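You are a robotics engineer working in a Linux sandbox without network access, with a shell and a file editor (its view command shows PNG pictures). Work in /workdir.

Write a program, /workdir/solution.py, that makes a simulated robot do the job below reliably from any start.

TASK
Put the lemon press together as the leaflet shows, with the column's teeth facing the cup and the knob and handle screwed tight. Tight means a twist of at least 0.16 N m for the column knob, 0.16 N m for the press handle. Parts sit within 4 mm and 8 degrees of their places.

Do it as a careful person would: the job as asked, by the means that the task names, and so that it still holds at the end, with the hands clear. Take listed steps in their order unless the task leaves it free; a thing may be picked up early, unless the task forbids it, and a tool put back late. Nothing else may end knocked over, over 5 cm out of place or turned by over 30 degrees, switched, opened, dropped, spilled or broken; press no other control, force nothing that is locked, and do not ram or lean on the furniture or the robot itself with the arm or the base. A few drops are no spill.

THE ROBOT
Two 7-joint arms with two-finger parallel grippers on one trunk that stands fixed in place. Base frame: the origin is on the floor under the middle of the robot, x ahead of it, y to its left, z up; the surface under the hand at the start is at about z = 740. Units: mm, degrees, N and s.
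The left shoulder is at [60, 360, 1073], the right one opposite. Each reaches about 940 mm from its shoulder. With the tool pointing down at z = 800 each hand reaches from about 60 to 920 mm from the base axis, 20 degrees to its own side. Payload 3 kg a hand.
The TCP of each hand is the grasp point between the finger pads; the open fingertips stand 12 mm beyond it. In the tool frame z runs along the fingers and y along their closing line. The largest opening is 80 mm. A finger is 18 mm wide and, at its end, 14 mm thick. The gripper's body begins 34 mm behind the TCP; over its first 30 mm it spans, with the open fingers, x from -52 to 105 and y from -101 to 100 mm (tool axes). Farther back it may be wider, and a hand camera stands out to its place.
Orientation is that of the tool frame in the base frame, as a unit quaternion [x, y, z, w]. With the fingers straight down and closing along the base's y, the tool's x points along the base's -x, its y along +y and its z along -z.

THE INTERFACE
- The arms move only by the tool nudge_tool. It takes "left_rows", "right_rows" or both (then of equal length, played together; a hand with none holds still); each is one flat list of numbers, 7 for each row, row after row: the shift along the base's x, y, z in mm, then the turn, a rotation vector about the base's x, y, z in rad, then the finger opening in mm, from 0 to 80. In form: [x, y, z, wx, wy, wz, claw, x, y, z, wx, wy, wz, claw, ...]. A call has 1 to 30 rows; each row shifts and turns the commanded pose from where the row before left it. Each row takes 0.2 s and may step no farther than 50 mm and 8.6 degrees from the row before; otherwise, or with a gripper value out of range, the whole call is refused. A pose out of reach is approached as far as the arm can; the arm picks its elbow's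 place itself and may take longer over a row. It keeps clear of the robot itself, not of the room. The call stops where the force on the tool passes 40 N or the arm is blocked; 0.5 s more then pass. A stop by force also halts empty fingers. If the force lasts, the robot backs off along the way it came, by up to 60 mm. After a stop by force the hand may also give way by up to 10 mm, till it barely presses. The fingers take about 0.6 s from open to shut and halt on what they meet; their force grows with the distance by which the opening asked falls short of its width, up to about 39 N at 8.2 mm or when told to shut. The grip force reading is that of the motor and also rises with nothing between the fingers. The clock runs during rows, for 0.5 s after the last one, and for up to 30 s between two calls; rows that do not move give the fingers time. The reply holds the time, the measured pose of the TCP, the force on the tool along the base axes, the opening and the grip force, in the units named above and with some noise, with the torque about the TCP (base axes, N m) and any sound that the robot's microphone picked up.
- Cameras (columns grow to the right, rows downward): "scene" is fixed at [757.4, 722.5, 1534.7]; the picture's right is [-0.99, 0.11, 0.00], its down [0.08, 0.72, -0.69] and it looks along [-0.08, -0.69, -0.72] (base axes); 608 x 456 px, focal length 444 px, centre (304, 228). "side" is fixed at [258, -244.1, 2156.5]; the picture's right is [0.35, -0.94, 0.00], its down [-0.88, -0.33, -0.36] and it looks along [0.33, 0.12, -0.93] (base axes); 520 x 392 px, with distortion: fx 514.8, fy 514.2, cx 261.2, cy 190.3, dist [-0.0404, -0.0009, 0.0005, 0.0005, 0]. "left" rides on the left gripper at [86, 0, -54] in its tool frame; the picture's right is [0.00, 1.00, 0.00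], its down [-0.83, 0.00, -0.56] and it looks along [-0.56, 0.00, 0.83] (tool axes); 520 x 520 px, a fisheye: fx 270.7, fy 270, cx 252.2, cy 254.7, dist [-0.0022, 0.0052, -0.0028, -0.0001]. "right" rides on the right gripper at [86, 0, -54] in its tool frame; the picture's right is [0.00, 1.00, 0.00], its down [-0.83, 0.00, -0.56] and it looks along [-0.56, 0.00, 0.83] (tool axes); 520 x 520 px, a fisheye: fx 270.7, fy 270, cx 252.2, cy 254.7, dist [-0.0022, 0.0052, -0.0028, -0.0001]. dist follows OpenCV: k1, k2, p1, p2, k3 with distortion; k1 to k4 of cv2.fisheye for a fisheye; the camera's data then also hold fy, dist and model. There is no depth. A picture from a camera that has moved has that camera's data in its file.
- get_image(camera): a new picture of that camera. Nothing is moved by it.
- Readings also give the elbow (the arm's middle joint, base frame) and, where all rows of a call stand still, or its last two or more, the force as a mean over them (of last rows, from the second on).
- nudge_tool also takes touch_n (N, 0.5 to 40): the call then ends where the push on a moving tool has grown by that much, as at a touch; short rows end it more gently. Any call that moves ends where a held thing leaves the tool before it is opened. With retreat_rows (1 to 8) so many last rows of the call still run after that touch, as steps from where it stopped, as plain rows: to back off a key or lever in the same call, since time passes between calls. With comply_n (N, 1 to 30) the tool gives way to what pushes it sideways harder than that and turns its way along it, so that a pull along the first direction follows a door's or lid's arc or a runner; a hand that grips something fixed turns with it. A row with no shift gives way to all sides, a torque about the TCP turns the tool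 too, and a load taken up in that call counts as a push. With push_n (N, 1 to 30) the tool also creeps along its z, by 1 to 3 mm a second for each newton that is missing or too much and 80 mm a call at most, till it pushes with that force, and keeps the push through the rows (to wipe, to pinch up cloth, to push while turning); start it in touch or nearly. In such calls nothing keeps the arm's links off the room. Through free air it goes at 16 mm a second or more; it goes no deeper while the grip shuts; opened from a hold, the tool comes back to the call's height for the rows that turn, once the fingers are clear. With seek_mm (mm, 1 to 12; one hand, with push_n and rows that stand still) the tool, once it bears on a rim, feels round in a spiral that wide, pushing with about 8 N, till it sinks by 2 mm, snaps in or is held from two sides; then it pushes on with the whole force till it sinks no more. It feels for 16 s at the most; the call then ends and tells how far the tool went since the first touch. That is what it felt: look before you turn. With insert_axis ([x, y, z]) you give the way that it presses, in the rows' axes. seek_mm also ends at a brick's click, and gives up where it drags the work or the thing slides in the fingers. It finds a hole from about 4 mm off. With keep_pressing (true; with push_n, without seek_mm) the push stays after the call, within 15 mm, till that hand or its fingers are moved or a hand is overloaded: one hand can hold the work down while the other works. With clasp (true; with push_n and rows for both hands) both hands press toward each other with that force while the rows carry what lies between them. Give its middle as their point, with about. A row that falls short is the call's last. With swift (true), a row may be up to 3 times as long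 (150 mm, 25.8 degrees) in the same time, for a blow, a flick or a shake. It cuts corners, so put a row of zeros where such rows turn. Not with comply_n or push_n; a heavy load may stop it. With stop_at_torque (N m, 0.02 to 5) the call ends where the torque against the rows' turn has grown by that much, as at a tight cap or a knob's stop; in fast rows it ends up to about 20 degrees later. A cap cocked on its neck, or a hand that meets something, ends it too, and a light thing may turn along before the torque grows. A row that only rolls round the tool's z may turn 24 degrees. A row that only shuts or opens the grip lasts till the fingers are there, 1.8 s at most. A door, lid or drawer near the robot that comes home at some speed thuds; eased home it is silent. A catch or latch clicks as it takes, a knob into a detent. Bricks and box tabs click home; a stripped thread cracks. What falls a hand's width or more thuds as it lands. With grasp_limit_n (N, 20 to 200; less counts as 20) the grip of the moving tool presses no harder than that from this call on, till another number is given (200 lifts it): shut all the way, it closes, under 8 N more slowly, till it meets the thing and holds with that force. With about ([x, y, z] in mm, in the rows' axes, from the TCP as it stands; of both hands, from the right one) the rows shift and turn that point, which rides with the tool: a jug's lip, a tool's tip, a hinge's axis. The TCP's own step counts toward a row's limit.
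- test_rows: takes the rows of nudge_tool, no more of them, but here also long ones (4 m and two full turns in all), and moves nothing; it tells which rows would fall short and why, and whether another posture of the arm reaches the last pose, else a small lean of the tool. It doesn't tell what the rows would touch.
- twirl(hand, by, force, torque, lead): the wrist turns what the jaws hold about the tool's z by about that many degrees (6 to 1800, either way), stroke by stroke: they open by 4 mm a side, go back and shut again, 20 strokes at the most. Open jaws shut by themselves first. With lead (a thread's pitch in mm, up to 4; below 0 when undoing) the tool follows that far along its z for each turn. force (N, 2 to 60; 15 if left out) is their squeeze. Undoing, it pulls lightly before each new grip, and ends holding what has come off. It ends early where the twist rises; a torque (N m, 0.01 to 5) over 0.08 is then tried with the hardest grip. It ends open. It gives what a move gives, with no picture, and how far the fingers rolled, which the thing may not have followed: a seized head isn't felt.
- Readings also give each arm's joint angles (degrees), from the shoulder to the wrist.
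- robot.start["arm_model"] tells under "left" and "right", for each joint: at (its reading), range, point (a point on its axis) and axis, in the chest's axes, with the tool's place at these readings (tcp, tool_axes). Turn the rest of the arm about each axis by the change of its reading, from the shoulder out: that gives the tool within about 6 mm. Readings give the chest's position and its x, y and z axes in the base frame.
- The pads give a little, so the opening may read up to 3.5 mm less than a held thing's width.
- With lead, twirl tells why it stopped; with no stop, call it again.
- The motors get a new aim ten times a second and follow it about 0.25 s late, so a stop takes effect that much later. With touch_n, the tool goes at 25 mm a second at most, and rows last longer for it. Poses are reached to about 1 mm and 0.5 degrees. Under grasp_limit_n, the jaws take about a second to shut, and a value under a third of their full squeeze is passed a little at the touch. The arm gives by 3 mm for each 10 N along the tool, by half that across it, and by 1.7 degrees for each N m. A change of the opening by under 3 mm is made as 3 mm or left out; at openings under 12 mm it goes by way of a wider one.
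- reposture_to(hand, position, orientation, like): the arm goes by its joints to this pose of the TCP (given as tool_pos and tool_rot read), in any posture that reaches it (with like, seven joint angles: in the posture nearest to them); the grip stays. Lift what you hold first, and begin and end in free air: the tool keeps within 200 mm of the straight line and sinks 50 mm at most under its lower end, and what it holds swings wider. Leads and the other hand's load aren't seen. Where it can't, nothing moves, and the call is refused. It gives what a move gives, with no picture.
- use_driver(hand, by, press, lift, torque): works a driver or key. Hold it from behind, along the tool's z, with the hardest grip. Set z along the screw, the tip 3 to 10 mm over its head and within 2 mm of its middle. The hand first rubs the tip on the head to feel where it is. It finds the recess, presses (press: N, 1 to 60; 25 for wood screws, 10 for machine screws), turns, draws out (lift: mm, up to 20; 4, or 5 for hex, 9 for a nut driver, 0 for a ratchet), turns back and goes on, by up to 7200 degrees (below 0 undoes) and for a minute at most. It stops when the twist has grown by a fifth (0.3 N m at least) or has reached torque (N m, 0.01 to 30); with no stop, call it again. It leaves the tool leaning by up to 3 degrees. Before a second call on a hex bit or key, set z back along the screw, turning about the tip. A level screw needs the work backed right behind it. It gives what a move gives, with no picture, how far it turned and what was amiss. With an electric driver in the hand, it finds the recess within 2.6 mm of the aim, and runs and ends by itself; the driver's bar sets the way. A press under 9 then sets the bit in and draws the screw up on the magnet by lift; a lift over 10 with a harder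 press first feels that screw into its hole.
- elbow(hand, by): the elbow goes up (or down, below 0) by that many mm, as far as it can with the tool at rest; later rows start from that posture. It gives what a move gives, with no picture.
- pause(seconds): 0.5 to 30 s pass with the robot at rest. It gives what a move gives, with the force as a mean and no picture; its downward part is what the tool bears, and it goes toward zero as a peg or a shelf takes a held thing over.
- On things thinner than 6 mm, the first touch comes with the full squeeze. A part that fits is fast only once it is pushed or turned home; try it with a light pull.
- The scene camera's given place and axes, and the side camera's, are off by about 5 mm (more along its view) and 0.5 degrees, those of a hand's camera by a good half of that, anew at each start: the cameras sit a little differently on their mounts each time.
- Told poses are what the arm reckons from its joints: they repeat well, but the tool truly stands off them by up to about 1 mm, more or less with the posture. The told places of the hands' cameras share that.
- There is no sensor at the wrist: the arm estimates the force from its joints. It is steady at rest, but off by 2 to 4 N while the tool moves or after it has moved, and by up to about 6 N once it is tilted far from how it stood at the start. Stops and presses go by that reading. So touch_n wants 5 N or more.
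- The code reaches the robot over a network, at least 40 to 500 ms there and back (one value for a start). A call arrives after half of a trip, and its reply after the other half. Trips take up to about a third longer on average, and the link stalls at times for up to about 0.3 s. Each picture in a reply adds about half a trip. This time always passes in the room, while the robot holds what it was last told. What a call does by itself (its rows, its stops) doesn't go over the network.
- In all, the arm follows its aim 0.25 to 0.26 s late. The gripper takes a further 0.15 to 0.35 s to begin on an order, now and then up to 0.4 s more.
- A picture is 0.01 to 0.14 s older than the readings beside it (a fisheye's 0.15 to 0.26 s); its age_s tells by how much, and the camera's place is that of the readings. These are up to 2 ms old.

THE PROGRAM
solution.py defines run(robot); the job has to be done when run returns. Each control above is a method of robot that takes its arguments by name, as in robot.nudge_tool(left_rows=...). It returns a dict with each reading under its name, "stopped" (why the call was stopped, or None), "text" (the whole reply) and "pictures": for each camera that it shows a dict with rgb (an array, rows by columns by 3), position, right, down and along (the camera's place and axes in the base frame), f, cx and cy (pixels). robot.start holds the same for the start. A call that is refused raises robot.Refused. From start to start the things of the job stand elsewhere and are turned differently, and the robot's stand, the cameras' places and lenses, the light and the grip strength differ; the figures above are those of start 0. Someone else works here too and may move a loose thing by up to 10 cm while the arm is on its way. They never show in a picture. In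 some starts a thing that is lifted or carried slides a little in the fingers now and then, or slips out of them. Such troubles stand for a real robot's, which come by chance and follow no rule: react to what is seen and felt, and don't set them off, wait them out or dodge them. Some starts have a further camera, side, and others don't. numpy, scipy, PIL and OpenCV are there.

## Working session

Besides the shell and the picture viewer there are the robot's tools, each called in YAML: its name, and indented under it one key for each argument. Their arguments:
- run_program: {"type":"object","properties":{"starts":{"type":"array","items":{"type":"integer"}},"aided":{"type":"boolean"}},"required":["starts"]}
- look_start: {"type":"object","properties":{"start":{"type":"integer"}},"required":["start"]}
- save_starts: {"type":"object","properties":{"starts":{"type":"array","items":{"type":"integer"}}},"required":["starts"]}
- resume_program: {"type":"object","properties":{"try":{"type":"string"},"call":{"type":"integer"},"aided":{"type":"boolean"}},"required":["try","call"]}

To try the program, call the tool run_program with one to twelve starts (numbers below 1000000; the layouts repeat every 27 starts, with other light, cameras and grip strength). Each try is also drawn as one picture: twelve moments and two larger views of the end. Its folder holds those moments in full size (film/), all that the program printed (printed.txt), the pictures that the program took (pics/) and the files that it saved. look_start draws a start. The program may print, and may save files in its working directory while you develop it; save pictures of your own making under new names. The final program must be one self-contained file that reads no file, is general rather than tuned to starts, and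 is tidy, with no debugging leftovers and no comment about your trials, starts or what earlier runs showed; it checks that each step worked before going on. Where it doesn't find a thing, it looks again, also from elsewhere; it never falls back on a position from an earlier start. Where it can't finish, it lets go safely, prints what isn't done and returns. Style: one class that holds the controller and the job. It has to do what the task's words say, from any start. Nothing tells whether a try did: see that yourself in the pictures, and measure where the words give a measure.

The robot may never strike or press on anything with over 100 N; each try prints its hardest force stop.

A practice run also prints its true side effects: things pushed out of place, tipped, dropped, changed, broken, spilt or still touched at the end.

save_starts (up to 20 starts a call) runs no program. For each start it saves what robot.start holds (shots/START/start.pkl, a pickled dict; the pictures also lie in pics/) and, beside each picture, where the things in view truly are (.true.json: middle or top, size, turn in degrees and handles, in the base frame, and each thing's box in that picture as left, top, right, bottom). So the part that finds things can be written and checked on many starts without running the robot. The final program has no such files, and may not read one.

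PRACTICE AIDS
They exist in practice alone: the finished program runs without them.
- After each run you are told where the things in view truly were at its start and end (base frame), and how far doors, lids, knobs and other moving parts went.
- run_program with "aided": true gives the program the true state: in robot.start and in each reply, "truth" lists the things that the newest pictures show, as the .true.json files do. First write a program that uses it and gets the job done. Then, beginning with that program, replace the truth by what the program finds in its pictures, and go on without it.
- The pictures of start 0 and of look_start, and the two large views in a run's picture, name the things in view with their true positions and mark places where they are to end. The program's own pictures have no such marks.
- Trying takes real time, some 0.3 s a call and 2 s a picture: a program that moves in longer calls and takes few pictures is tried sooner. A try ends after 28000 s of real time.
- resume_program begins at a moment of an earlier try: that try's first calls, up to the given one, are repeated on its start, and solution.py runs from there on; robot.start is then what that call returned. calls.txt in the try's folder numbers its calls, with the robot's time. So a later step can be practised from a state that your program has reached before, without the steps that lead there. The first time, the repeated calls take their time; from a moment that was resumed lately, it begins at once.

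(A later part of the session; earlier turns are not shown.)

```bash
cd /workdir; cat src/20_shapes.py src/25_consts.py src/50_plan.py
```

```text
def cloud(shape, pitch):
    """Points all over a shape, about a pitch apart, and their tones."""
    a, b, c = shape.faces.transpose(1, 0, 2)
    areas = length(np.cross(b - a, c - a))
    random = np.random.default_rng(0)
    index = random.choice(len(areas), int(3 * areas.sum() / pitch ** 2), p=areas / areas.sum())
    points = np.einsum("ni,nij->nj", random.dirichlet([1, 1, 1], len(index)), shape.faces[index])
    _, kept = np.unique(np.floor(points / pitch), axis=0, return_index=True)
    return points[kept], shape.face_tones[index][kept]


def both_fingers(finger, gap):
    one = placed(finger, frame((0, gap / 2, 0)))
    return joined(one, placed(one, np.diag([1.0, -1.0, 1.0, 1.0])))


def sleeve(half, bottom, top):
    return squared(ORANGE, [(half, bottom), (half, top - 1), (half - 1, top), (10.6, top), (9.4, top - 1), (9.4, bottom)],
                   corners=1.2)


def rod(tone, radius, bottom, top, at=(0, 0), sides=24):
    return turned(tone, [(0, bottom), (radius, bottom), (radius, top), (0, top)], at, sides)


# Each part of the press stands on z = 0, turned as it is in the finished press: the cup to -y, the handle to +x.
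SHAPES = dict(
    foot=joined(
        squared(ORANGE, [(0, 0), (59.5, 0), (59.5, 10), (57.5, 12), (0, 12)], (0, -45), 25, (18.8, 18.8, 42.6, 42.6)),
        sleeve(19.8, 12, 72),
        turned(ORANGE, [(32.8, 12), (32.8, 15.5), (28.4, 15.5), (28.4, 12)], (0, -70))),
    cup=turned(STEEL, [(0, 0), (26.8, 0), (27.6, 52), (27.4, 52), (26.4, 2), (0, 2)]),
    column=joined(box(STEEL, -8.8, 8.8, -8.8, 8.8, 0, 190), box(DARK, -13.8, 13.8, -13.8, 13.8, 76.5, 83),
                  rod(STEEL, 3.7, 189, 202, sides=16)),
    arm=joined(sleeve(17.8, 0, 26), box(ORANGE, -11.8, 11.8, -28, -16, 0, 11.2),
               turned(ORANGE, [(46, 0), (46, 11.7), (35.9, 11.7), (35.9, 0)], (0, -70))),
    funnel=joined(
        turned(STEEL, [(0, 0), (13.8, 0), (13.8, 3.3), (35, 23), (35, 35.2), (41, 35.2), (41, 48.8), (40.4, 48.8),
                       (40.4, 38), (33.4, 38), (33.4, 23), (10, 4), (0, 4)]),
        box(DARK, 40, 63.7, -6.8, 6.8, 38.4, 48)),
    strainer=turned(STEEL, [(0, 0), (37.2, 0), (37.2, 2), (19.4, 2), (19.9, 12), (17.3, 21), (10, 29), (0, 36)]),
    spring=turned(DARK, [(17.6, 1.5), (17.6, 33.7), (14.8, 33.7), (14.8, 1.5)]),
    head=joined(
        sleeve(18.6, 0, 33.8),
        squared(ORANGE, [(0, 23.8), (8.8, 23.8), (8.8, 34.3), (7.3, 35.8), (0, 35.8)], (0, -49.7), 23, 2),
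        turned(STEEL, [(0, 0), (34.3, 0), (32.7, 9), (27.5, 18), (18.4, 25), (0, 28)], (0, -70)),
        placed(rod(ORANGE, 15, 17, 52.1), frame((0, 0, 16.8), (0, 90, 0))),
        rod(STEEL, 10, 28, 35, (41, 0), 16), rod(STEEL, 3.6, 34, 47, (41, 0), 16)),
    knob=turned(DARK, [(0, 0), (14.9, 0), (14.9, 15.8), (10.5, 20), (0, 20)]),
    handle=joined(
        turned(STEEL, [(0, 0), (9.5, 0), (9.5, 13.9), (4.9, 20.6), (4.9, 65), (0, 65)], sides=24),
        turned(DARK, [(0, 62.6), (9.1, 62.6), (12.8, 66.8), (12.8, 111.2), (9.6, 115), (0, 115)])),
    block=box(WOOD, -75, 75, -40, 40, 0, 36),
    leaflet=placed(prism(PAPER, [(-94.4, 0), (96, 0), (80.7, 264.6)], -215, 215), frame(turn=[120 / math.sqrt(3)] * 3)))
LIDDED = dict(cup=rod(STEEL, 27.6, 0, 52), spring=rod(DARK, 17.6, 0, 34))
CLOUDS = {name: cloud(shape, 3)[0] for name, shape in SHAPES.items()}
IN_BLOCK = dict(column=standing(-35, 0, 6, 90), handle=standing(40, 0, 36))

# The hand, in the tool frame.
FINGER = joined(box(DARK, -9, 9, 0, 14.5, -10, 12), box(PAPER, -10.5, 10.5, 8, 21, -20, -8),
                box(PAPER, -10.5, 10.5, 14, 27, -36, -18))
PALM = box(PAPER, -21, 21, -102, 102, -60, -34)
HAND = joined(PALM, box(PAPER, -32, 32, -104, 104, -115, -60), box(PAPER, -53, -20, -16, 16, -90, -34),
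              box(DARK, 70, 106, -15, 15, -82, -40), box(DARK, 25, 80, -15, 15, -100, -55),
              box(PAPER, -45, 45, -88, 88, -200, -110))
FINGER_LINES = wire(
    [(8.68, 1.5, 8.95), (8.68, 14.4, 8.95), (8.68, 14.4, -5.5)], [(8.68, 9.39, 8.95), (8.68, 9.39, -6)],
    [(7, 7.99, -6.58), (-8.09, 7.99, -6.58), (-8.09, 1, -6.58)], [(9.75, 8.84, -9), (9.75, 17.15, -22)],
    [(9.75, 15.78, -8), (9.75, 25.52, -23), (9.75, 25.5, -33)], [(-9.75, 9.04, -8), (-9.75, 13.78, -17)])
CAMERA_MOUNT = np.array([[0, -0.827, -0.5622, 86.5], [1, 0, 0, 0], [0, -0.5622, 0.827, -54.6], [0, 0, 0, 1]])
IMAGE_CIRCLE = 290
CREASE = math.cos(math.radians(50))
CLEAR_EDGE = 0.18
ORANGENESS = 0.25
TOOTH_PITCH = 6.0

# ---------------------------------------------------------------- reach and room

SHOULDERS = dict(left=np.array([60, 360, 1073]), right=np.array([60, -360, 1073]))
SIDE = dict(left=1, right=-1)
UPPER_ARM, FOREARM = 327, 393
MARGINS = ((20, 12, 0.7), (12, 6, 2.0), (4, -2, np.inf))      # sideways, upward, and the cost of coming nearer
HAND_POINTS = cloud(HAND, 14)[0]
HAND_CORNERS = np.array([(106, 0, -40), (106, 0, -82), (-53, 0, -34), (0, 102, -34), (0, -102, -34)])
FINGERTIPS = np.array([(x, y, 12) for x in (-9, 9) for y in (-30, 30)])
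BOWL = cloud(turned(PAPER, [(0, -60), (34, -50), (53, -28), (60, 0), (0, 0)], sides=12), 22)[0]


def posture(hand, tools):
    """The arm with its elbow up: the wrist's centre, its span from the shoulder, its bend, and its roll off centre."""
    axis = tools[..., :3, 2]
    flange = tools[..., :3, 3] - 207 * axis
    back = SHOULDERS[hand] - flange
    back = unit(back - axis * dot(back, axis)[..., None])
    wrist = flange + 88 * back
    span, line = length(SHOULDERS[hand] - wrist), unit(SHOULDERS[hand] - wrist)
    cosine = np.minimum((span ** 2 + FOREARM ** 2 - UPPER_ARM ** 2) / (2 * span * FOREARM), 1)[..., None]
    forearm = cosine * line + np.sqrt(1 - cosine ** 2) * unit([0, 0, 1] - line * line[..., 2:])
    bend = np.degrees(np.arctan2(dot(forearm, back), -dot(forearm, axis)))
    roll = np.degrees(np.arctan2(dot(back, tools[..., :3, 1]), dot(back, tools[..., :3, 0])))
    return Record(wrist=wrist, span=span, forearm=forearm, inward=SIDE[hand] * np.cross(back, axis), bend=bend,
                  roll=wrapped(roll + 45 * SIDE[hand]))


def strain(hand, tools):
    """A cost that grows as the arm nears the end of its reach, of its wrist's bend or of its roll."""
    arm = posture(hand, tools)
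    shares = np.array([ramp(arm.span, 665, 718), ramp(arm.bend, 20, -12), ramp(abs(arm.roll), 100, 152)])
    return np.where(shares.max(0) < 1, np.tensordot([3, 2, 2], shares ** 2, 1), np.inf)


def lowest(poses, points):
    return (poses[..., 2, :3] @ points.T).min(-1) + poses[..., 2, 3]


def reach_cost(hand, tools, rise):
    """The cost of coming down to these poses from a little higher up."""
    cost = (strain(hand, tools) + strain(hand, shifted(tools, z=rise))) * 0.7 + lean_of(tools) / 40
    return np.where(lowest(tools, HAND_CORNERS) > TABLE + 2, cost, np.inf)


def forearm_points(hand, tools):
    """The underside of the wrist and the forearm, with the elbow up. They bulge towards the robot's middle."""
    arm = posture(hand, tools)
    return np.concatenate([(arm.wrist + along * arm.forearm + aside * arm.inward)[..., None, :] + BOWL
                           for along, aside in ((0, 0), (0, 72), (80, 70), (160, 45), (240, 0))], -2)


def body_points(hand, tools, gap):
    """Points on the fingers, on the hand and on the forearm."""
    return apply(tools, cloud(both_fingers(FINGER, gap), 6)[0]), apply(tools, HAND_POINTS), forearm_points(hand, tools)


def cells_of(points):
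    cells = np.clip(np.rint((points[..., :2] - GRID[0, 0]) / CELL).astype(int), 0, np.array(GRID.shape[:2]) - 1)
    return cells[..., 0], cells[..., 1]


def height_map(poses):
    heights = np.zeros(GRID.shape[:2], np.float32)
    for name, pose in poses.items():
        points = apply(pose, CLOUDS[name])
        np.maximum.at(heights, cells_of(points), points[:, 2].astype(np.float32))
    return heights


def widened(heights, margin):
    return cv2.dilate(heights, cv2.getStructuringElement(cv2.MORPH_ELLIPSE, (2 * round(margin / CELL) + 1,) * 2))


def crowding(groups, heights):
    """A cost for each pose that grows as its groups of points come near the things of a height map."""
    cost = 0.0
    limits = [np.maximum(widened(heights, sideways) + upward, TABLE + 1) for sideways, upward, _ in MARGINS]
    for points in groups:
        cells = cells_of(points)
        for limit, (*_, price) in zip(limits, MARGINS):
            cost = cost + np.where(np.any(points[..., 2] < limit[cells], -1), price, 0)
    return cost


def room_about(points, taken):
    """For each group of points, how far it keeps from the cells that are taken."""
    return cv2.distanceTransform((~taken).astype(np.uint8), cv2.DIST_L2, 5)[cells_of(points)].min(-1) * CELL


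def lattice(xs, ys, yaws):
    return np.array([standing(x, y, TABLE, yaw) for x in xs for y in ys for yaw in yaws])


def between(hand, start, goal, step, turn_step=7.0):
    """Evenly spaced poses from start to goal, turning the way round that the wrist allows."""
    roll = posture(hand, goal).roll - posture(hand, start).roll
    yaw = roll + wrapped(yaw_of(goal @ inverse(start)) - roll)
    rest = turn_of(inverse(frame(turn=(0, 0, yaw)) @ start) @ goal)
    shift = (goal - start)[:3, 3]
    count = max(1, math.ceil(length(shift) / step), math.ceil((abs(yaw) + length(rest)) / turn_step))
    shares = np.linspace(0, 1, count + 1)
    way = np.array([frame(turn=(0, 0, share * yaw)) @ start @ frame(turn=share * rest) for share in shares])
    way[:, :3, 3] = start[:3, 3] + shares[:, None] * shift
    return way


def rows_along(way, gap):
    steps = [[*(b - a)[:3, 3], *np.radians(turn_of(b @ inverse(a))), gap] for a, b in zip(way, way[1:])]
    return [float(number) for step in steps for number in step]


# ---------------------------------------------------------------- the parts, in the leaflet's order

def grasps(point, yaws, steepest):
    """Tool poses in a part's frame: at this point, with these yaws, leaning about the fingers' closing line."""
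    return np.array([standing(*point, yaw) @ DOWN @ frame(turn=(0, lean, 0))
                     for yaw in yaws for lean in range(-steepest, steepest + 1, 12)])


def part(width, holds, base=None, seat=(0, 0, 0), entry=0, slack=3, is_round=False, let_go=0):
    """How a part is handled.

    It is gripped across its width and lowered onto its base. The seat is its place in the foot's frame. Entry and
    let_go are heights over the seat: where it meets its base, and where the hand is done lowering it, within slack.
    """
    return Record(width=width, opening=min(80, width + 22), holds=holds, base=base, seat=frame(seat), entry=entry,
                  slack=slack, is_round=is_round, let_go=let_go)


ANY_YAW, SQUARE, ALONG, ACROSS = range(0, 360, 15), range(0, 360, 90), (0, 180), (90, 270)
ON_THE_RING = np.concatenate([standing(0, -70, 0, angle) @ grasps((41, 0, 14), ACROSS, 24) for angle in range(-210, 31, 15)])
PARTS = dict(
    foot=part(39.6, grasps((0, 0, 55), SQUARE, 36)),
    cup=part(54.5, grasps((0, 0, 40), ANY_YAW, 72), "foot", (0, -70, 12), 4, 2, True),
    column=part(17.8, grasps((0, 0, 176), SQUARE, 72), "foot", (0, 0, 12), 60),
    arm=part(10, ON_THE_RING, "column", (0, 0, 95), 119, 5),
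    funnel=part(13.6, grasps((54, 0, 46), ALONG, 48), "arm", (0, -70, 72), 35, 5),
    strainer=part(36, grasps((0, 0, 24), ANY_YAW, 48), "funnel", (0, -70, 110), 12, 5, True),
    spring=part(35, grasps((0, 0, 33), ANY_YAW, 72), "column", (0, 0, 122), 92, 8, True, 19),
    head=part(17.8, grasps((0, -30, 37), ACROSS, 48), "column", (0, 0, 157), 57, 6),
    knob=part(29.5, grasps((0, 0, 16), ANY_YAW, 72), "column", (0, 0, 202), 12, 2, True, 8),
    handle=part(25.2, grasps((0, 0, 100), ANY_YAW, 72), "head", (41, 0, 192), 12, 2.5, True, 7))
STEPS = list(PARTS)
SCREWED = ("knob", "handle")
SELF_RIGHTING = ("cup", "spring", "knob")                       # squat enough to stand up when let go aslant
DETOUR = {**dict.fromkeys(PARTS, 12.0), "column": 25.0}         # the cost of setting a part down on the way
HARD, TOO_HARD = 7.0, 13.0                                      # costs of a grasp
FOOTPRINT = cloud(box(ORANGE, -60, 60, -130, 40, 0, 1), 14)[0]
TIPPED = [standing(0, 0, 0, yaw) @ frame((13, 0, 11.3), (0, -35, 0)) for yaw in range(0, 360, 30)]


def spins(name, pitch):
    """The turns about its own axis that leave a part as it is."""
    return np.array([standing(0, 0, 0, yaw) for yaw in range(0, 360 if PARTS[name].is_round else 1, pitch)])


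def grounded(name, pose):
    """A part that is turned like this pose, on z = 0 and with its middle over the origin."""
    points = apply(pose, CLOUDS[name])
    return shifted(pose, *-points[:, :2].mean(0), -points[:, 2].min())


def rests(name):
    """The ways in which a part that has fallen over may lie: on each side of its hull that is under its middle."""
    middle = CLOUDS[name].mean(0)
    planes = ConvexHull(SHAPES[name].faces.reshape(-1, 3)).equations
    downs, heights = planes[:, :3], -planes @ [*middle, 1]
    overhang = ((middle + downs * heights[:, None]) @ downs.T + planes[:, 3]).max(1)
    found = [np.array([0, 0, -1.0])]
    for down in downs[[index for index in np.argsort(heights) if overhang[index] < 0.3]]:
        down = np.array([length(down[:2]), 0, down[2]]) if PARTS[name].is_round else down
        if max(dot(down, other) for other in found) < 0.9:
            found.append(down)
    turns = [Rotation.align_vectors([[0, 0, -1]], [down])[0] for down in found[1:]]
    return [grounded(name, frame(turn=turn.as_rotvec(degrees=True))) for turn in turns]


def stances(name, pose):
    """The ways in which a part may be set down: upright and, if it lies, also aslant or as it is."""
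    tilt = tilt_of(pose)
    if tilt < 45:
        return np.eye(4)[None]
    lying = standing(0, 0, 0, -math.degrees(math.atan2(pose[1, 2], pose[0, 2]))) @ pose
    tilts = (tilt, 28) if name in SELF_RIGHTING else (tilt,)
    return np.array([np.eye(4)] + [grounded(name, frame(turn=(0, left - tilt, 0)) @ lying) for left in tilts])


def seat_of(name, poses):
    """Where a part belongs, going by the pose of its base."""
    spec = PARTS[name]
    return poses[spec.base] @ inverse(PARTS[spec.base].seat) @ spec.seat


def without(poses, *names):
    return {name: pose for name, pose in poses.items() if name not in names}


def at_turn_of(name, poses, site):
    """The things as they will stand when a part's turn has come."""
    return {**poses, **{earlier: site @ PARTS[earlier].seat for earlier in STEPS[:STEPS.index(name)]}}


def cheapest(plans, at_most):
    return min([at_most] + [plan.cost for plan in plans[:1]])
```

```bash
cd /workdir; cat src/30_vision.py src/40_search.py
```

```text
# ---------------------------------------------------------------- fitting a shape to pictures

def to_pixels(view, points):
    """Where points of the base frame appear in a fisheye view."""
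    local = (points - view.eye[:3, 3]) @ view.eye[:3, :3]
    off_axis = np.hypot(local[..., 0], local[..., 1]) + 1e-9
    angle = np.arctan2(off_axis, local[..., 2])
    scale = angle * np.polyval([*view.dist[::-1], 1], angle ** 2) / off_axis
    return local[..., :2] * scale[..., None] * view.focal + view.centre


def in_picture(view, pixels, margin=4):
    inside = np.all((pixels > margin) & (pixels < np.array(view.rgb.shape[1::-1]) - 1 - margin), -1)
    return inside & (length(pixels - view.centre) < IMAGE_CIRCLE - margin)


def sample(image, pixels):
    pixels = pixels.astype(np.float32)
    return cv2.remap(image, pixels[..., 0], pixels[..., 1], cv2.INTER_LINEAR, borderMode=cv2.BORDER_REPLICATE)


def hidden(eye, points, faces):
    """Which points lie behind any of the triangles."""
    rays = (points - eye).astype(np.float32)
    a, b, c = (faces - eye).astype(np.float32).transpose(1, 0, 2)
    volume = np.sum(a * np.cross(c, b), 1)
    a, b, c, volume = (array[volume > 0] for array in (a, b, c, volume))
    u, v, w = (rays @ np.cross(p, q).T for p, q in ((b, a), (c, b), (a, c)))
    return np.any((u >= 0) & (v >= 0) & (w >= 0) & (u + v + w > volume), 1)


def visible_edges(shape, view, blockers):
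    """Evenly spread points on the outline and the creases of a placed shape, with their normals in the picture."""
    eye = view.eye[:3, 3]
    start, end, first, second = shape.edges.transpose(1, 0, 2)
    facing = [np.sum(normal * (eye - start), 1) > 0 for normal in (first, second)]
    outline = facing[0] != facing[1]
    chosen = np.flatnonzero(outline | (facing[0] & (np.sum(first * second, 1) < CREASE)))
    run = np.r_[0, np.cumsum(length(to_pixels(view, end[chosen]) - to_pixels(view, start[chosen])))]
    spacing = max(3.0, run[-1] / 500)
    marks = np.arange(spacing / 2, run[-1], spacing)
    slot = np.searchsorted(run, marks) - 1
    index, share = chosen[slot], (marks - run[slot]) / np.diff(run)[slot]
    points = start[index] + share[:, None] * (end - start)[index]
    outward = unit(first + second)[index]
    pixels = to_pixels(view, points)
    seen = in_picture(view, pixels)
    seen[seen] = ~hidden(eye, (points + 0.4 * outward)[seen], np.concatenate([shape.faces, *blockers]))
    along = unit(to_pixels(view, points + 0.1 * unit(end - start)[index]) - pixels)
    normals = np.c_[-along[:, 1], along[:, 0]]
    normals *= np.where(np.sum(normals * (to_pixels(view, points + 0.1 * outward) - pixels), 1) < 0, -1, 1)[:, None]
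    tones = np.where(outline[index], shape.edge_tones[index], -1)
    return Record(points=points[seen], pixels=pixels[seen], normals=normals[seen], tones=tones[seen],
                  index=index[seen], share=share[seen], whole=len(points))


def orangeness(colour):
    return (colour[..., 0] - colour[..., 1]) / (colour[..., 0] + 20)


def edge_strength(view, edges, reach):
    """How much the picture looks like the wanted edge, in half pixels across each edge point."""
    steps = np.arange(-2 * reach - 2, 2 * reach + 3) / 2
    across = edges.pixels[:, None] + steps[:, None] * edges.normals[:, None]
    along = (edges.normals @ [[0, 1], [-1, 0]])[:, None]
    colour = sum(sample(view.rgb, across + side * along) for side in (-1.2, 0, 1.2)) / 3
    rise = (colour[:, 4:] - colour[:, :-4]) + (colour[:, 3:-1] - colour[:, 1:-3])
    strength = length(rise) / (colour.mean((1, 2))[:, None] + 25)
    dark, orange = edges.tones == DARK, edges.tones == ORANGE
    strength[dark] *= np.where(rise[dark].sum(-1) > 0, 1, 0.3)
    strength[orange] *= np.where(orangeness(colour[orange, :-4]) > ORANGENESS, 1, 0.3)
    return strength


def saturated(strength):
    return strength ** 2 / (strength ** 2 + CLEAR_EDGE ** 2)


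def nearest_edge(strength):
    """For each row, the offset (pixels) of the best peak near the middle, and how clear it is."""
    before, peak, after = strength[:, :-2], strength[:, 1:-1], strength[:, 2:]
    offsets = (np.arange(peak.shape[1]) - peak.shape[1] // 2) / 2
    merit = ((peak >= before) & (peak > after)) * np.sqrt(peak) * np.exp(-(offsets / 2.5) ** 2)
    best = np.arange(len(peak)), merit.argmax(1)
    finer = (before - after)[best] / np.minimum((before - 2 * peak + after)[best], -1e-6) / 4
    found = merit[best] > 0
    return (offsets[best[1]] + finer) * found, saturated(peak[best]) * found


def edge_slopes(view, edges, axes):
    """Pixels that each edge point moves across itself for a mm or a degree along or about the axes."""
    arms = edges.points - axes[:3, 3]
    motions = [np.broadcast_to(axis, arms.shape) for axis in axes[:3, :3].T]
    motions += [np.radians(np.cross(axis, arms)) for axis in axes[:3, :3].T]
    moved = to_pixels(view, edges.points + 0.05 * np.array(motions))
    return np.sum((moved - edges.pixels) * edges.normals, -1).T / 0.05


def search_step(slopes, strength, reach):
    """The step, in spreads of the prior, that lays most edge points on edges; tried on a lattice."""
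    _, sizes, directions = np.linalg.svd(slopes / math.sqrt(len(slopes)), full_matrices=False)
    spans = np.minimum(2.5 * sizes, reach)
    pitch = 0.8
    while np.prod(2 * (spans // pitch) + 1) > 6000:
        pitch *= 1.1
    ticks = [np.arange(-(span // pitch), span // pitch + 1) * pitch / (size + 1e-9) for span, size in zip(spans, sizes)]
    steps = np.array(list(itertools.product(*ticks))) @ directions
    merit = np.sqrt(saturated(strength)).astype(np.float32)
    merit = cv2.GaussianBlur(merit, (0, 1), pitch) - cv2.GaussianBlur(merit, (0, 1), 8 + 2 * pitch)
    merit[:, [0, -1]] = 0
    some = np.arange(0, len(slopes), 1 + len(slopes) // 500)
    slots = np.clip(np.rint(2 * (steps @ slopes[some].T + reach)), 0, 4 * reach).astype(np.int32)
    return steps[np.argmax(merit[some, slots].mean(1) - 0.004 * np.sum(steps ** 2, 1))]


def fit(sights, axes, spread, reach):
    """Finds the motion that lays a shape's edges on those of the pictures.

    Each sight is a view, the shape as it is expected, and the triangles that may hide it. The spread tells
    how far the shape may be off: mm along the axes and degrees about them. Edges are sought within reach pixels.
    """
    spread, state = np.array(spread, float), np.zeros(6)
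    result = Record(motion=np.eye(4), match=0.0, seen=0.0)
    for span in [reach] * (reach > 4) + [max(4, reach // 2)] * (reach > 12) + [4] * 4:
        slopes, strength, whole = [], [], 0
        for view, shape, blockers in sights:
            edges = visible_edges(placed(shape, result.motion), view, blockers)
            whole += edges.whole
            if len(edges.points):
                slopes.append(edge_slopes(view, edges, axes) * spread)
                strength.append(edge_strength(view, edges, span))
        if sum(map(len, slopes)) < 15:
            return Record(motion=np.eye(4), match=0.0, seen=0.0)
        slopes, strength = np.concatenate(slopes), np.concatenate(strength)
        if span > 4:
            state = state + search_step(slopes, strength, span)
        else:
            offsets, clearness = nearest_edge(strength)
            step = np.zeros(6)
            for scale in (1.5, 1.0, 0.7, 0.6):
                agree = clearness / (1 + ((offsets - slopes @ step) / scale) ** 2) ** 2
                weighted = slopes.T * agree / 1.2 ** 2
                step = np.linalg.solve(weighted @ slopes + np.eye(6), weighted @ offsets - state)
            state = state + step
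            result.match = np.mean(np.sqrt(clearness) * np.exp(-(offsets - slopes @ step) ** 2 / 1.5))
            result.seen = len(slopes) / whole
        result.motion = axes @ frame(*(state * spread).reshape(2, 3)) @ inverse(axes)
    return result



def stripes(view, side, blockers):
    """How strongly one side of the column shows teeth (the side to -y of this pose); NaN if the view cannot tell."""
    heights = np.arange(108, 168, 0.5)
    points = apply(side, np.c_[0 * heights, 0 * heights - 9.5, heights])
    pixels = to_pixels(view, points)
    seen = in_picture(view, pixels) & ~hidden(view.eye[:3, 3], points, np.concatenate(blockers))
    facing = dot(unit(view.eye[:3, 3] - points[0]), -side[:3, 1])
    if not seen.all() or facing < 0.35 or length(pixels[-1] - pixels[0]) < 44:
        return np.nan
    light = np.log(sample(view.rgb, pixels[None])[0].mean(-1) + 20)
    window = np.hanning(len(light))
    return 2 * abs(np.mean((light - light @ window / window.sum()) * window * np.exp(2j * np.pi * heights / TOOTH_PITCH)))

# ---------------------------------------------------------------- searching the table by colour

CELL, LAYER, LAYERS = 4.0, 8.0, 26
GRID = np.stack(np.meshgrid(np.arange(500, 1120, CELL), np.arange(-660, 700, CELL), indexing="ij"), -1)


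def grid_at(height):
    return np.dstack([GRID, np.full(GRID.shape[:2], TABLE + height)])


def tone_map(view):
    """How much each pixel looks like each tone, judged against the table's own colour; last, whether it counts."""
    own = np.zeros(view.rgb.shape[:2], np.uint8)
    outline = to_pixels(view, apply(view.tool, cloud(joined(PALM, both_fingers(FINGER, view.gap)), 3)[0]))
    columns, rows = outline[in_picture(view, outline, 0)].astype(int).T
    own[rows, columns] = 1
    free = 1.0 - cv2.dilate(own, np.ones((13, 13)))
    logs = np.log(cv2.blur(view.rgb, (2, 2)) + 4)
    table = to_pixels(view, grid_at(0)[15:95, 50:-50])
    counts = in_picture(view, table) & (sample(free, table) > 0.5)
    red, green, blue = (logs - np.median(sample(logs, table)[counts], 0)).transpose(2, 0, 1)
    light = (red + green + blue) / 3
    orange, grey = ramp(red - green, 0.12, 0.3), ramp(blue - red, 0.15, 0.4)
    bare = (1 - orange) * (1 - grey) * ramp(light, -0.75, -0.45)
    tones = [orange, grey * ramp(light, 0.0, -0.35), grey * ramp(light, -0.7, -0.1), bare * ramp(light, 0.05, 0.3),
             grey * ramp(light, -0.1, 0.3), bare, np.ones_like(bare)]
    return (np.dstack(tones) * free[..., None]).astype(np.float32)


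def tone_volume(views):
    """For each tone, layer and cell over the table, how well the views agree that it has this tone."""
    maps = [tone_map(view) for view in views]
    layers = []
    for layer in range(LAYERS):
        seen = []
        for view, tones in zip(views, maps):
            pixels = to_pixels(view, grid_at(layer * LAYER))
            nearness = ramp(length(GRID - view.eye[:2, 3]), 750, 250) * in_picture(view, pixels)
            seen.append((sample(tones, pixels) * nearness[..., None]).astype(np.float32))
        total = sum(seen)
        agreed = total[..., :-1] / (total[..., -1:] + 0.1)
        agreed[..., BARE] = np.sqrt(agreed[..., BARE])
        layers.append(agreed)
    return np.ascontiguousarray(np.transpose(layers, (3, 0, 1, 2)))


def table_top(volume):
    """The cells of the grid that lie on the table."""
    bare = cv2.erode((volume[BARE, 0] > 0.85).astype(np.uint8), np.ones((3, 3)))
    outlines = cv2.findContours(bare, cv2.RETR_EXTERNAL, cv2.CHAIN_APPROX_SIMPLE)[0]
    corners = cv2.boxPoints(cv2.minAreaRect(max(outlines, key=cv2.contourArea)))
    return cv2.fillConvexPoly(bare * 0, np.rint(corners).astype(np.int32), 1) > 0


def top_view(shape):
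    """What a shape shows from above: for each tone some points, with bare table round about."""
    points, tones = cloud(shape, 2)
    order = np.argsort(-points[:, 2])
    cells, first = np.unique(np.rint(points[order, :2] / 3).astype(int), axis=0, return_index=True)
    points, tones = points[order[first]], tones[order[first]]
    corner = cells.min(0) - 6
    covered = np.zeros(np.ptp(cells, axis=0) + 13, np.uint8)
    covered[tuple((cells - corner).T)] = 1
    distance = cv2.distanceTransform(1 - covered, cv2.DIST_L2, 3)
    rim = (np.argwhere((distance > 1.5) & (distance < 3.5)) + corner) * 3.0
    groups = {tone: points[(tones == tone) & (points[:, 2] < (LAYERS - 1) * LAYER)] for tone in set(tones)}
    groups[BARE] = np.c_[rim, np.zeros(len(rim))]
    random = np.random.default_rng(0)
    return {tone: random.permutation(group)[:90] for tone, group in groups.items() if len(group) > 8}


def likely_places(volume, shape, yaws, free, count):
    """The poses on the free part of the table at which the colours suit the shape best."""
    groups = top_view(shape)
    margin = int(max(length(group[:, :2]).max() for group in groups.values()) / CELL) + 2
    padded = {tone: np.pad(volume[tone] * (free | (tone == BARE)), [(0, 0)] + [(margin, margin)] * 2) for tone in groups}
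    rows, columns = free.shape
    scores = np.ones((len(yaws), rows, columns), np.float32)
    for score, yaw in zip(scores, yaws):
        for tone, group in groups.items():
            cells = np.rint(apply(standing(0, 0, 0, yaw), group) / [CELL, CELL, LAYER]).astype(int) + [margin, margin, 0]
            score *= sum(padded[tone][k, i:i + rows, j:j + columns] for i, j, k in cells) / len(cells)
    places = []
    for _ in range(count):
        turn, i, j = np.unravel_index(scores.argmax(), scores.shape)
        places.append(standing(*GRID[i, j], TABLE, yaws[turn]))
        scores[abs(wrapped(yaws - yaws[turn])) < 45, max(i - 5, 0):i + 6, max(j - 5, 0):j + 6] = 0
    return places


def nearest(views, pose):
    """The four views that see a place on the table best."""
    return sorted(views, key=lambda view: length(view.eye[:3, 3] + 150 * view.eye[:3, 2] - pose[:3, 3]))[:4]
```

```bash
cd /workdir; cat dev/hook.py; echo -----; cat dev/t11.py; echo ----; cat dev/rp.py; echo ----; cat lg.sh at.sh dev/ed.py
```

```text
# ================= DEV HOOK
import pickle as _pk, time as _time, traceback as _tb, copy as _copy
_NAMES=dict(foot='press foot',cup='juice cup',column='toothed column',arm='ring arm',funnel='juice funnel',strainer='strainer cone',spring='return spring',head='press head',knob='column knob',handle='press handle',block='drying block',leaflet='press leaflet')
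_OFF={'foot':(0,45),'arm':(0,49),'funnel':(-11.5,0),'head':(-10.5,43.5)}
_S=Record(f=None,depth=0,n=0,truth={},job=None,short=[])
def _log(t):
    if _S.f is None: _S.f=open('log.txt','w')
    _S.f.write(f"{_S.n:4d} {_S.job.readings['clock']:6.1f} "+'  '*_S.depth+t+'\n'); _S.f.flush()
def _p(p): return f"({p[0,3]:.1f},{p[1,3]:.1f},{p[2,3]:.1f} y{yaw_of(p):.1f} t{tilt_of(p):.1f})"
def _tp(p):
    q=p@inverse(DOWN); return f"({p[0,3]:.1f},{p[1,3]:.1f},{p[2,3]:.1f} y{yaw_of(q):.1f} t{tilt_of(q):.1f})"
def _a(a):
    if isinstance(a,np.ndarray): return (_p(a) if a[2,2]>0 else _tp(a)) if a.shape==(4,4) else 'arr'
    if isinstance(a,Record):
        if hasattr(a,'hold'): return f"<{a.name} {a.hand} cost {a.cost:.1f} goal{_p(a.goal)} hold{_tp(a.hold)}>"
        if hasattr(a,'rgb'): return f'v{a.id}'
        if hasattr(a,'match'): return f"m{a.match:.2f} s{a.seen:.2f}"+(_p(a.pose) if hasattr(a,'pose') else '')
        return 'rec'
    if isinstance(a,(list,tuple)): return '['+' '.join(_a(x) for x in a[:8])+']'
    if isinstance(a,dict): return 'dict'
    if isinstance(a,float): return f'{a:.2f}'
    return str(a)
def _err(n,p):
    t=_S.truth.get(_NAMES[n])
    if not t: return ''
    tp=standing(*t['centre'][:2],t['foot_top_z'][0],t['yaw'])@frame((*_OFF.get(n,(0,0)),0))
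    c=CLOUDS[n]; mid=apply(p,((c.min(0)+c.max(0))/2)[None])[0]; w=apply(p,c)
    e=mid-t['centre']
    return f" ERR({e[0]:.1f},{e[1]:.1f},{w[:,2].min()-t['foot_top_z'][0]:.1f} y{wrapped(yaw_of(p)-t['yaw']):.0f}) truetilt {t['tilt']} z{t['foot_top_z'][0]}"
def _wrap(name,quiet=False):
    if not hasattr(LemonPressJob,name): return
    f=getattr(LemonPressJob,name)
    def g(self,*a,**k):
        head=name+' '+' '.join(_a(x) for x in a)+' '.join(f' {x}={_a(y)}' for x,y in k.items())
        if not quiet: _log('> '+head)
        _S.depth+=1; t0=_time.process_time()
        try: r=f(self,*a,**k)
        finally: _S.depth-=1
        extra=''
        if name in('locate','search') and a[0] in self.poses: extra=_p(self.poses[a[0]])+_err(a[0],self.poses[a[0]])
        if name=='locate_held' and self.held:
            p=self.tool(self.held.hand)@self.held.pose; extra=f"inhand {self.held.pose[:3,3].round(1)} world"+_p(p)+_err(self.held.name,p)
        if name in('put_down',) : _S.short.append(f"{name[:3]}:{_a(a[0])[1:14] if name=='put_down' else ' '.join(map(str,a))}={r}")
        dt=_time.process_time()-t0
        _log(('' if quiet else '< ')+(head if quiet else name)+' = '+_a(r)+' '+extra+(f' cpu{dt:.0f}' if dt>3 else ''))
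        return r
    setattr(LemonPressJob,name,g)
for _n in 'survey set_up_foot fetch_early add_part set_aside make_way put_down pick lower screw_down let_go park recover stand_up lay_down inspect teeth_side find_again check'.split(): _wrap(_n)
for _n in 'locate locate_held search choose_site feasible in_place twist hindrances'.split(): _wrap(_n,True)
_fit=fit
def fit(sights,axes,spread,reach):
    r=_fit(sights,axes,spread,reach)
    if not _S.mute: m=inverse(axes)@r.motion@axes; _log(f"  fit m{r.match:.2f} s{r.seen:.2f} d{m[:3,3].round(1)} r{turn_of(m).round(1)}")
    return r
_S.mute=False
_search=LemonPressJob.search
def _s(self,*a,**k):
    _S.mute=True
    try: return _search(self,*a,**k)
    finally: _S.mute=False
LemonPressJob.search=_s
_call=LemonPressJob.call
def _c(self,control,**k):
    r=_call(self,control,**k); _S.n+=1; L=self.readings
    for t in L.get('truth') or []: _S.truth[t['name']]=t
    if r and 'left the tool' in r and self.held:
        h=self.held.hand; self.robot.pause(seconds=3); T=self.robot.get_image(camera='scene').get('truth') or []; _S.n+=2; t=[t for t in T if t['name']==_NAMES[self.held.name]]
        p=self.tool(h)@self.held.pose; _S.short.append(f"DROP {self.held.name} at {p[:3,3].round()} -> "+(f"{t[0]['centre']} tilt {t[0]['tilt']}" if t else '?')); r0=r
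    if control!='get_image':
        h='left' if 'left_rows' in k or k.get('hand')=='left' else 'right' if 'right_rows' in k or k.get('hand')=='right' else (self.held.hand if self.held else 'left')
        o={x:y for x,y in k.items() if not x.endswith('_rows') and x!='hand'}
        sound=' '.join(l for l in L['text'].split('\n') if 'sound' in l or 'hear' in l)
        _log(f". {control[:5]} {h[0]} {_tp(self.tool(h))} g{L[h+'_finger_gap']}/{L[h+'_grip_force']:.0f} F{L[h+'_wrist_force']} T{L[h+'_torque']} E{[int(x) for x in L[h+'_elbow'][1:]]} Q{[int(x) for x in L[h+'_joint angles'][:6]]} q7={L[h+'_joint angles'][6]} {o or ''} {'STOP '+r if r else ''} {sound}"+(' TXT '+L['text'].split('\n')[0] if control=='twirl' else ''))
        if r and 'as much as was asked' not in r and 'left the tool' not in r and control!='twirl': _S.short.append(f'STOP@{_S.n}:'+r.split('): ')[-1][:26])
    return r
LemonPressJob.call=_c
_reaches=LemonPressJob.reaches
def _r(self,*a):
    r=_reaches(self,*a); _S.n+=1; return r
LemonPressJob.reaches=_r
_look=LemonPressJob.look
def _l(self,hand):
    v=_look(self,hand); v.id=_S.n
    _pk.dump(dict(view={**vars(v),'rgb':v.rgb.astype(np.uint8)},poses=self.poses,held=self.held,mounts=self.mounts,riders=self.riders,truth=dict(_S.truth),table=self.table,site=self.site),open(f'v{v.id:04d}.pkl','wb'))
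    return v
LemonPressJob.look=_l
def run(robot):
    J=_S.job=LemonPressJob(robot); t0=_time.time()
    try: J.run()
    except Exception: print(_tb.format_exc()[-900:])
    bad=[s for s in _S.short if not s.endswith('=True')]
    print(f"calls {_S.n} wall {_time.time()-t0:.0f}s",' | '.join(bad)[:700])
-----
from t9 import *
np.seterr(invalid='ignore')
def d(pl): return '--' if not pl else f"{pl.hand[0]}{np.degrees(np.arccos(-pl.hold[2,2])):.0f}:{pl.cost:.0f}"
class Sim(LemonPressJob):
    def feasible(s,plans): return plans[0] if plans else None
    def put_down(s,plan,base=None):
        s.out.append((plan.name[:3]+' ' if base else f'[{plan.name}>{plan.goal[0,3]:.0f},{plan.goal[1,3]:.0f},{yaw_of(plan.goal):.0f}]')+d(plan))
        for r in s.riders.values(): r.pop(plan.name,None)
        s.poses[plan.name]=s.poses['foot']@PARTS[plan.name].seat if base else plan.goal; return True
    def park(s,h): pass
for s in map(int,sys.argv[1:]):
    st=pickle.load(open(rundir(s%27)+'/start.pkl','rb')); J=Sim(Record(start=st,Refused=KeyboardInterrupt)); J.poses,T=pickle.load(open(f'/tmp/world{s}.pkl','rb')); J.out=[]
    i,j=np.nonzero(T); T[i.min():i.max()+1,j.min():j.max()+1]=True; J.table=T
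    t0=time.time(); J.run(); print(s,f'{time.time()-t0:.0f}s','|'.join(J.out),flush=True)
----
from eng import *
np.set_printoptions(suppress=True,precision=2,linewidth=200)
def rd(run): return sorted(glob.glob(f'/workdir/runs/*{run}'))[-1]
def RV(run,n):
    d=load(f'{rd(run)}/v{n:04d}.pkl'); v=Record(**d['view']); v.rgb=v.rgb.astype(np.float32); v.id=f'{run[-7:]},{n}'; v.state=d; v.truth=d['truth']; return v
def JOB(v):
    J=LemonPressJob(Record(start={})); d=v.state; J.poses=dict(d['poses']); J.held=d['held']; J.mounts=d['mounts']; J.riders=d['riders']; J.table=d['table']; J.site=d['site']; return J
def show(v,name,pose=None,S=500,pad=15):
    J=JOB(v)
    if pose is None: pose=v.tool@J.held.pose if J.held and J.held.name==name else J.poses[name]
    return overlay(v,[(placed(SHAPES[name],pose),J.blockers(v,name))],S,pad)
if __name__=='__main__':
    ims=[]
    for a in sys.argv[2:]:
        run,n,name=a.split(','); v=RV(run,int(n))
        ims.append(lab(cv2.resize(v.rgb[:,:,::-1].astype(np.uint8),(500,500)),v.id) if name=='raw' else show(v,name))
    mont(ims,int(sys.argv[1]),'/workdir/v.png')
----
#!/bin/bash
# lg.sh run from to [all]
d=$(ls -d /workdir/runs/*$1* | tail -1)
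if [ -n "$4" ]; then awk -v a=$2 -v b=$3 '$1>=a && $1<=b' $d/log.txt; else awk -v a=$2 -v b=$3 '$1>=a && $1<=b' $d/log.txt | grep -v "\. nudge.*q7=[-0-9.]* *$" | grep -v "reposture\|repos \|park\|make_way\|let_go"; fi | sed 's/  */ /g; s/stopped in row/row/; s/the force on the tool changed by as much as was asked.*/TOUCH/; s/\(feasible \[<[^>]*>\).*\(= .*\)/\1 \2/' | sed "s/ E\[[^]]*\] Q\[[^]]*\]//" | cut -c1-${W:-200}
#!/bin/bash
# at.sh run pattern before after [all] [nth]
d=$(ls -d /workdir/runs/*$1* | tail -1)
n=$(grep "$2" $d/log.txt | sed -n "${6:-1}p" | awk '{print $1}')
/workdir/lg.sh $1 $((n-$3)) $((n+$4)) $5 | grep -v "feasible\|> p\|> lower\|hindr\|2 0.30 0.01"
def sub(f,a,b,n=1):
    f=f if '/' in f else __import__('glob').glob(f'/workdir/src/{f}*')[0]
    s=open(f).read(); assert a in s,(f,a); open(f,'w').write(s.replace(a,b) if n==0 else s.replace(a,b,n))
```

```bash
cd /workdir; grep -n "def " dev/src_v1/60_job.py | sed -n 20,80p; sed -n '/def pick/,/def add_part/p' dev/src_v1/60_job.py
```

```text
157:    def locate(self, name, views, spread, reach=12):
164:    def locate_held(self, views):
179:    def still_holds(self):
182:    def search(self, name, volume, views):
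198:    def survey(self):
228:    def grasp_costs(self, name, hand, poses, upright=False):
241:    def can_grasp(self, name, poses):
244:    def plans(self, name, goals, poses, prices=0.0, rise=40, upright=False):
259:    def seating_plans(self, name, poses):
264:    def feasible(self, plans):
274:    def loose_parts(self):
277:    def hindrances(self, name, poses):
285:    def site_cost(self, site, in_the_way):
294:    def choose_site(self):
324:    def aside_plans(self, name, for_part=None):
347:    def let_go(self, hand):
353:    def pick(self, plan):
380:    def lower(self, plan, base):
386:        def goal():
389:        def tool_at(*offset):
410:    def twist(self, hand):
415:    def screw_down(self, name, hand):
432:    def put_down(self, plan, base=None):
454:    def set_aside(self, name, for_part=None):
460:    def make_way(self, name):
467:    def set_up_foot(self):
476:    def fetch_early(self):
485:    def in_place(self, name):
490:    def add_part(self, name):
503:    def insist(self, step, *arguments):
512:    def run(self):
524:def run(robot):
    def pick(self, plan):
        """Takes a part as planned and lifts it a little. Returns whether it is in the hand."""
        name, hand, spec = plan.name, plan.hand, PARTS[plan.name]
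        self.gaps[hand] = spec.opening
        self.travel(hand, shifted(self.poses[name] @ plan.hold, z=55))
        if not self.locate(name, [self.look(hand)], (4, 0.3, 0.3, 3), 20):
            self.forget(name)
            return False
        grasp = self.poses[name] @ plan.hold
        self.settle(hand, shifted(grasp, z=30))
        self.move(hand, grasp, 5, touch_n=8)
        if self.tool(hand)[2, 3] < grasp[2, 3] + 3:
            self.settle(hand, grasp)
            self.set_gap(hand, 0)
        if abs(self.readings[hand + "_finger_gap"] - spec.width) > 4:
            self.set_gap(hand, spec.opening)
            self.move(hand, shifted(grasp, z=55), 9)
            self.forget(name)
            return False
        pose = self.poses.pop(name)
        in_hand = inverse(self.tool(hand)) @ pose
        self.held = Record(name=name, hand=hand, pose=shifted(in_hand, y=-(in_hand @ plan.hold)[1, 3]))
        for riders in self.riders.values():
            riders.pop(name, None)
        self.move(hand, frame(pose[:3, 2] * (45 if name == "column" else 22)) @ self.tool(hand), 6)
        return self.locate_held([self.look(hand)])

    def lower(self, plan, base):
        """Brings the held part down on its base, or on the table. Returns whether it went all the way."""
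        name, hand, spec = plan.name, plan.hand, PARTS[plan.name]
        rise = (spec.entry - spec.let_go if base else 0) + 7
        on_base = inverse(self.poses[base]) @ plan.goal if base else None

        def goal():
            return self.poses[base] @ on_base if base else plan.goal

        def tool_at(*offset):
            return goal() @ frame(offset) @ inverse(self.held.pose)

        views = self.look_about(hand, tool_at(0, 0, rise)) if base else []
        for offset in PROBES:
            self.travel(hand, tool_at(0, 0, rise + 8))
            views.append(self.look(hand))
            if not self.locate_held(views):
                return False
            if base and not self.locate(base, views, (1.5, 0.8, 0.7, 1.2)):
                return False
            self.settle(hand, tool_at(*offset, rise))
            self.move(hand, tool_at(*offset, -3), 4, touch_n=24 if name == "foot" else 7)
            if not self.still_holds():
                return False
            if (inverse(goal()) @ self.tool(hand) @ self.held.pose)[2, 3] < spec.slack:
                return True
            self.move(hand, tool_at(*offset, rise), 6)
            views = []
        return False

    def twist(self, hand):
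        """The mean torque about the tool's axis, with the robot at rest."""
        self.call("pause", seconds=1.5)
        return dot(self.readings[hand + "_torque"], self.tool(hand)[:3, 2])

    def screw_down(self, name, hand):
        """Runs the knob or the handle down its thread and tightens it. Returns whether it is tight."""
        for _ in range(4):
            stopped = self.call("twirl", hand=hand, by=900, force=20, torque=0.22, lead=PITCH)
            if stopped:
                break
        for _ in range(4):
            start = self.tool(hand)
            self.set_gap(hand, 0)
            self.move(hand, start @ frame(turn=(0, 0, 40)), turn_step=2)
            loaded = self.twist(hand)
            self.set_gap(hand, PARTS[name].width + 9)
            if self.twist(hand) - loaded > 0.2:
                return True
            self.move(hand, start)
        return False

    def put_down(self, plan, base=None):
        """Carries out a plan and looks where the part then is. Returns whether all of it went well."""
        name, hand = plan.name, plan.hand
        done = self.pick(plan) and self.lower(plan, base)
        if not self.held:
            self.park(hand)
            return False
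        if done and base and name in SCREWED:
            done = self.screw_down(name, hand)
        pose = self.tool(hand) @ self.held.pose
        if done and base:
            pose = seat_on(name, self.poses) @ frame((0, 0, -PARTS[name].let_go))
        self.let_go(hand)
        self.put(name, pose)
        if not self.locate(name, self.look_about(hand, self.tool(hand)), (1.5, 1.5, 2, 2), 16):
            self.forget(name)
            done = False
        self.park(hand)
        return done

    # ------------------------------------------------------------ the job

    def set_aside(self, name, for_part=None):
        plan = self.feasible(self.aside_plans(name, for_part))
        if not plan:
            raise RuntimeError(f"there is no way to move the {name}")
        return self.put_down(plan)

    def make_way(self, name):
        """Moves off what keeps the hands from a part. Returns whether that went well."""
        hindrances = self.hindrances(name, self.poses)
        if hindrances is None:
            raise RuntimeError(f"the {name} is out of reach")
        return all(self.set_aside(other, name) for other in hindrances)

    def set_up_foot(self):
        self.site, in_the_way = self.choose_site()
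        if not all(self.make_way(name) and self.set_aside(name) for name in in_the_way):
            return False
        if not np.allclose(self.site, self.poses["foot"]):
            plan = self.feasible(self.plans("foot", self.site[None], self.poses))
            return bool(plan) and self.put_down(plan)
        return True

    def fetch_early(self):
        """Brings nearer the parts that would be out of reach behind the press."""
        self.site = self.poses["foot"]
        for name in STEPS[3:]:
            if not self.can_grasp(name, at_turn_of(name, without(self.poses, *set(STEPS[1:]) - {name}), self.site)):
                if not (self.make_way(name) and self.set_aside(name)):
                    return False
        return True

    def in_place(self, name):
        error = inverse(seat_on(name, self.poses) @ frame((0, 0, -PARTS[name].let_go))) @ self.poses[name]
        angle = tilt_of(error) if PARTS[name].is_round else length(turn_of(error))
        return length(error[:3, 3]) < 4 and angle < 7

    def add_part(self, name):
```

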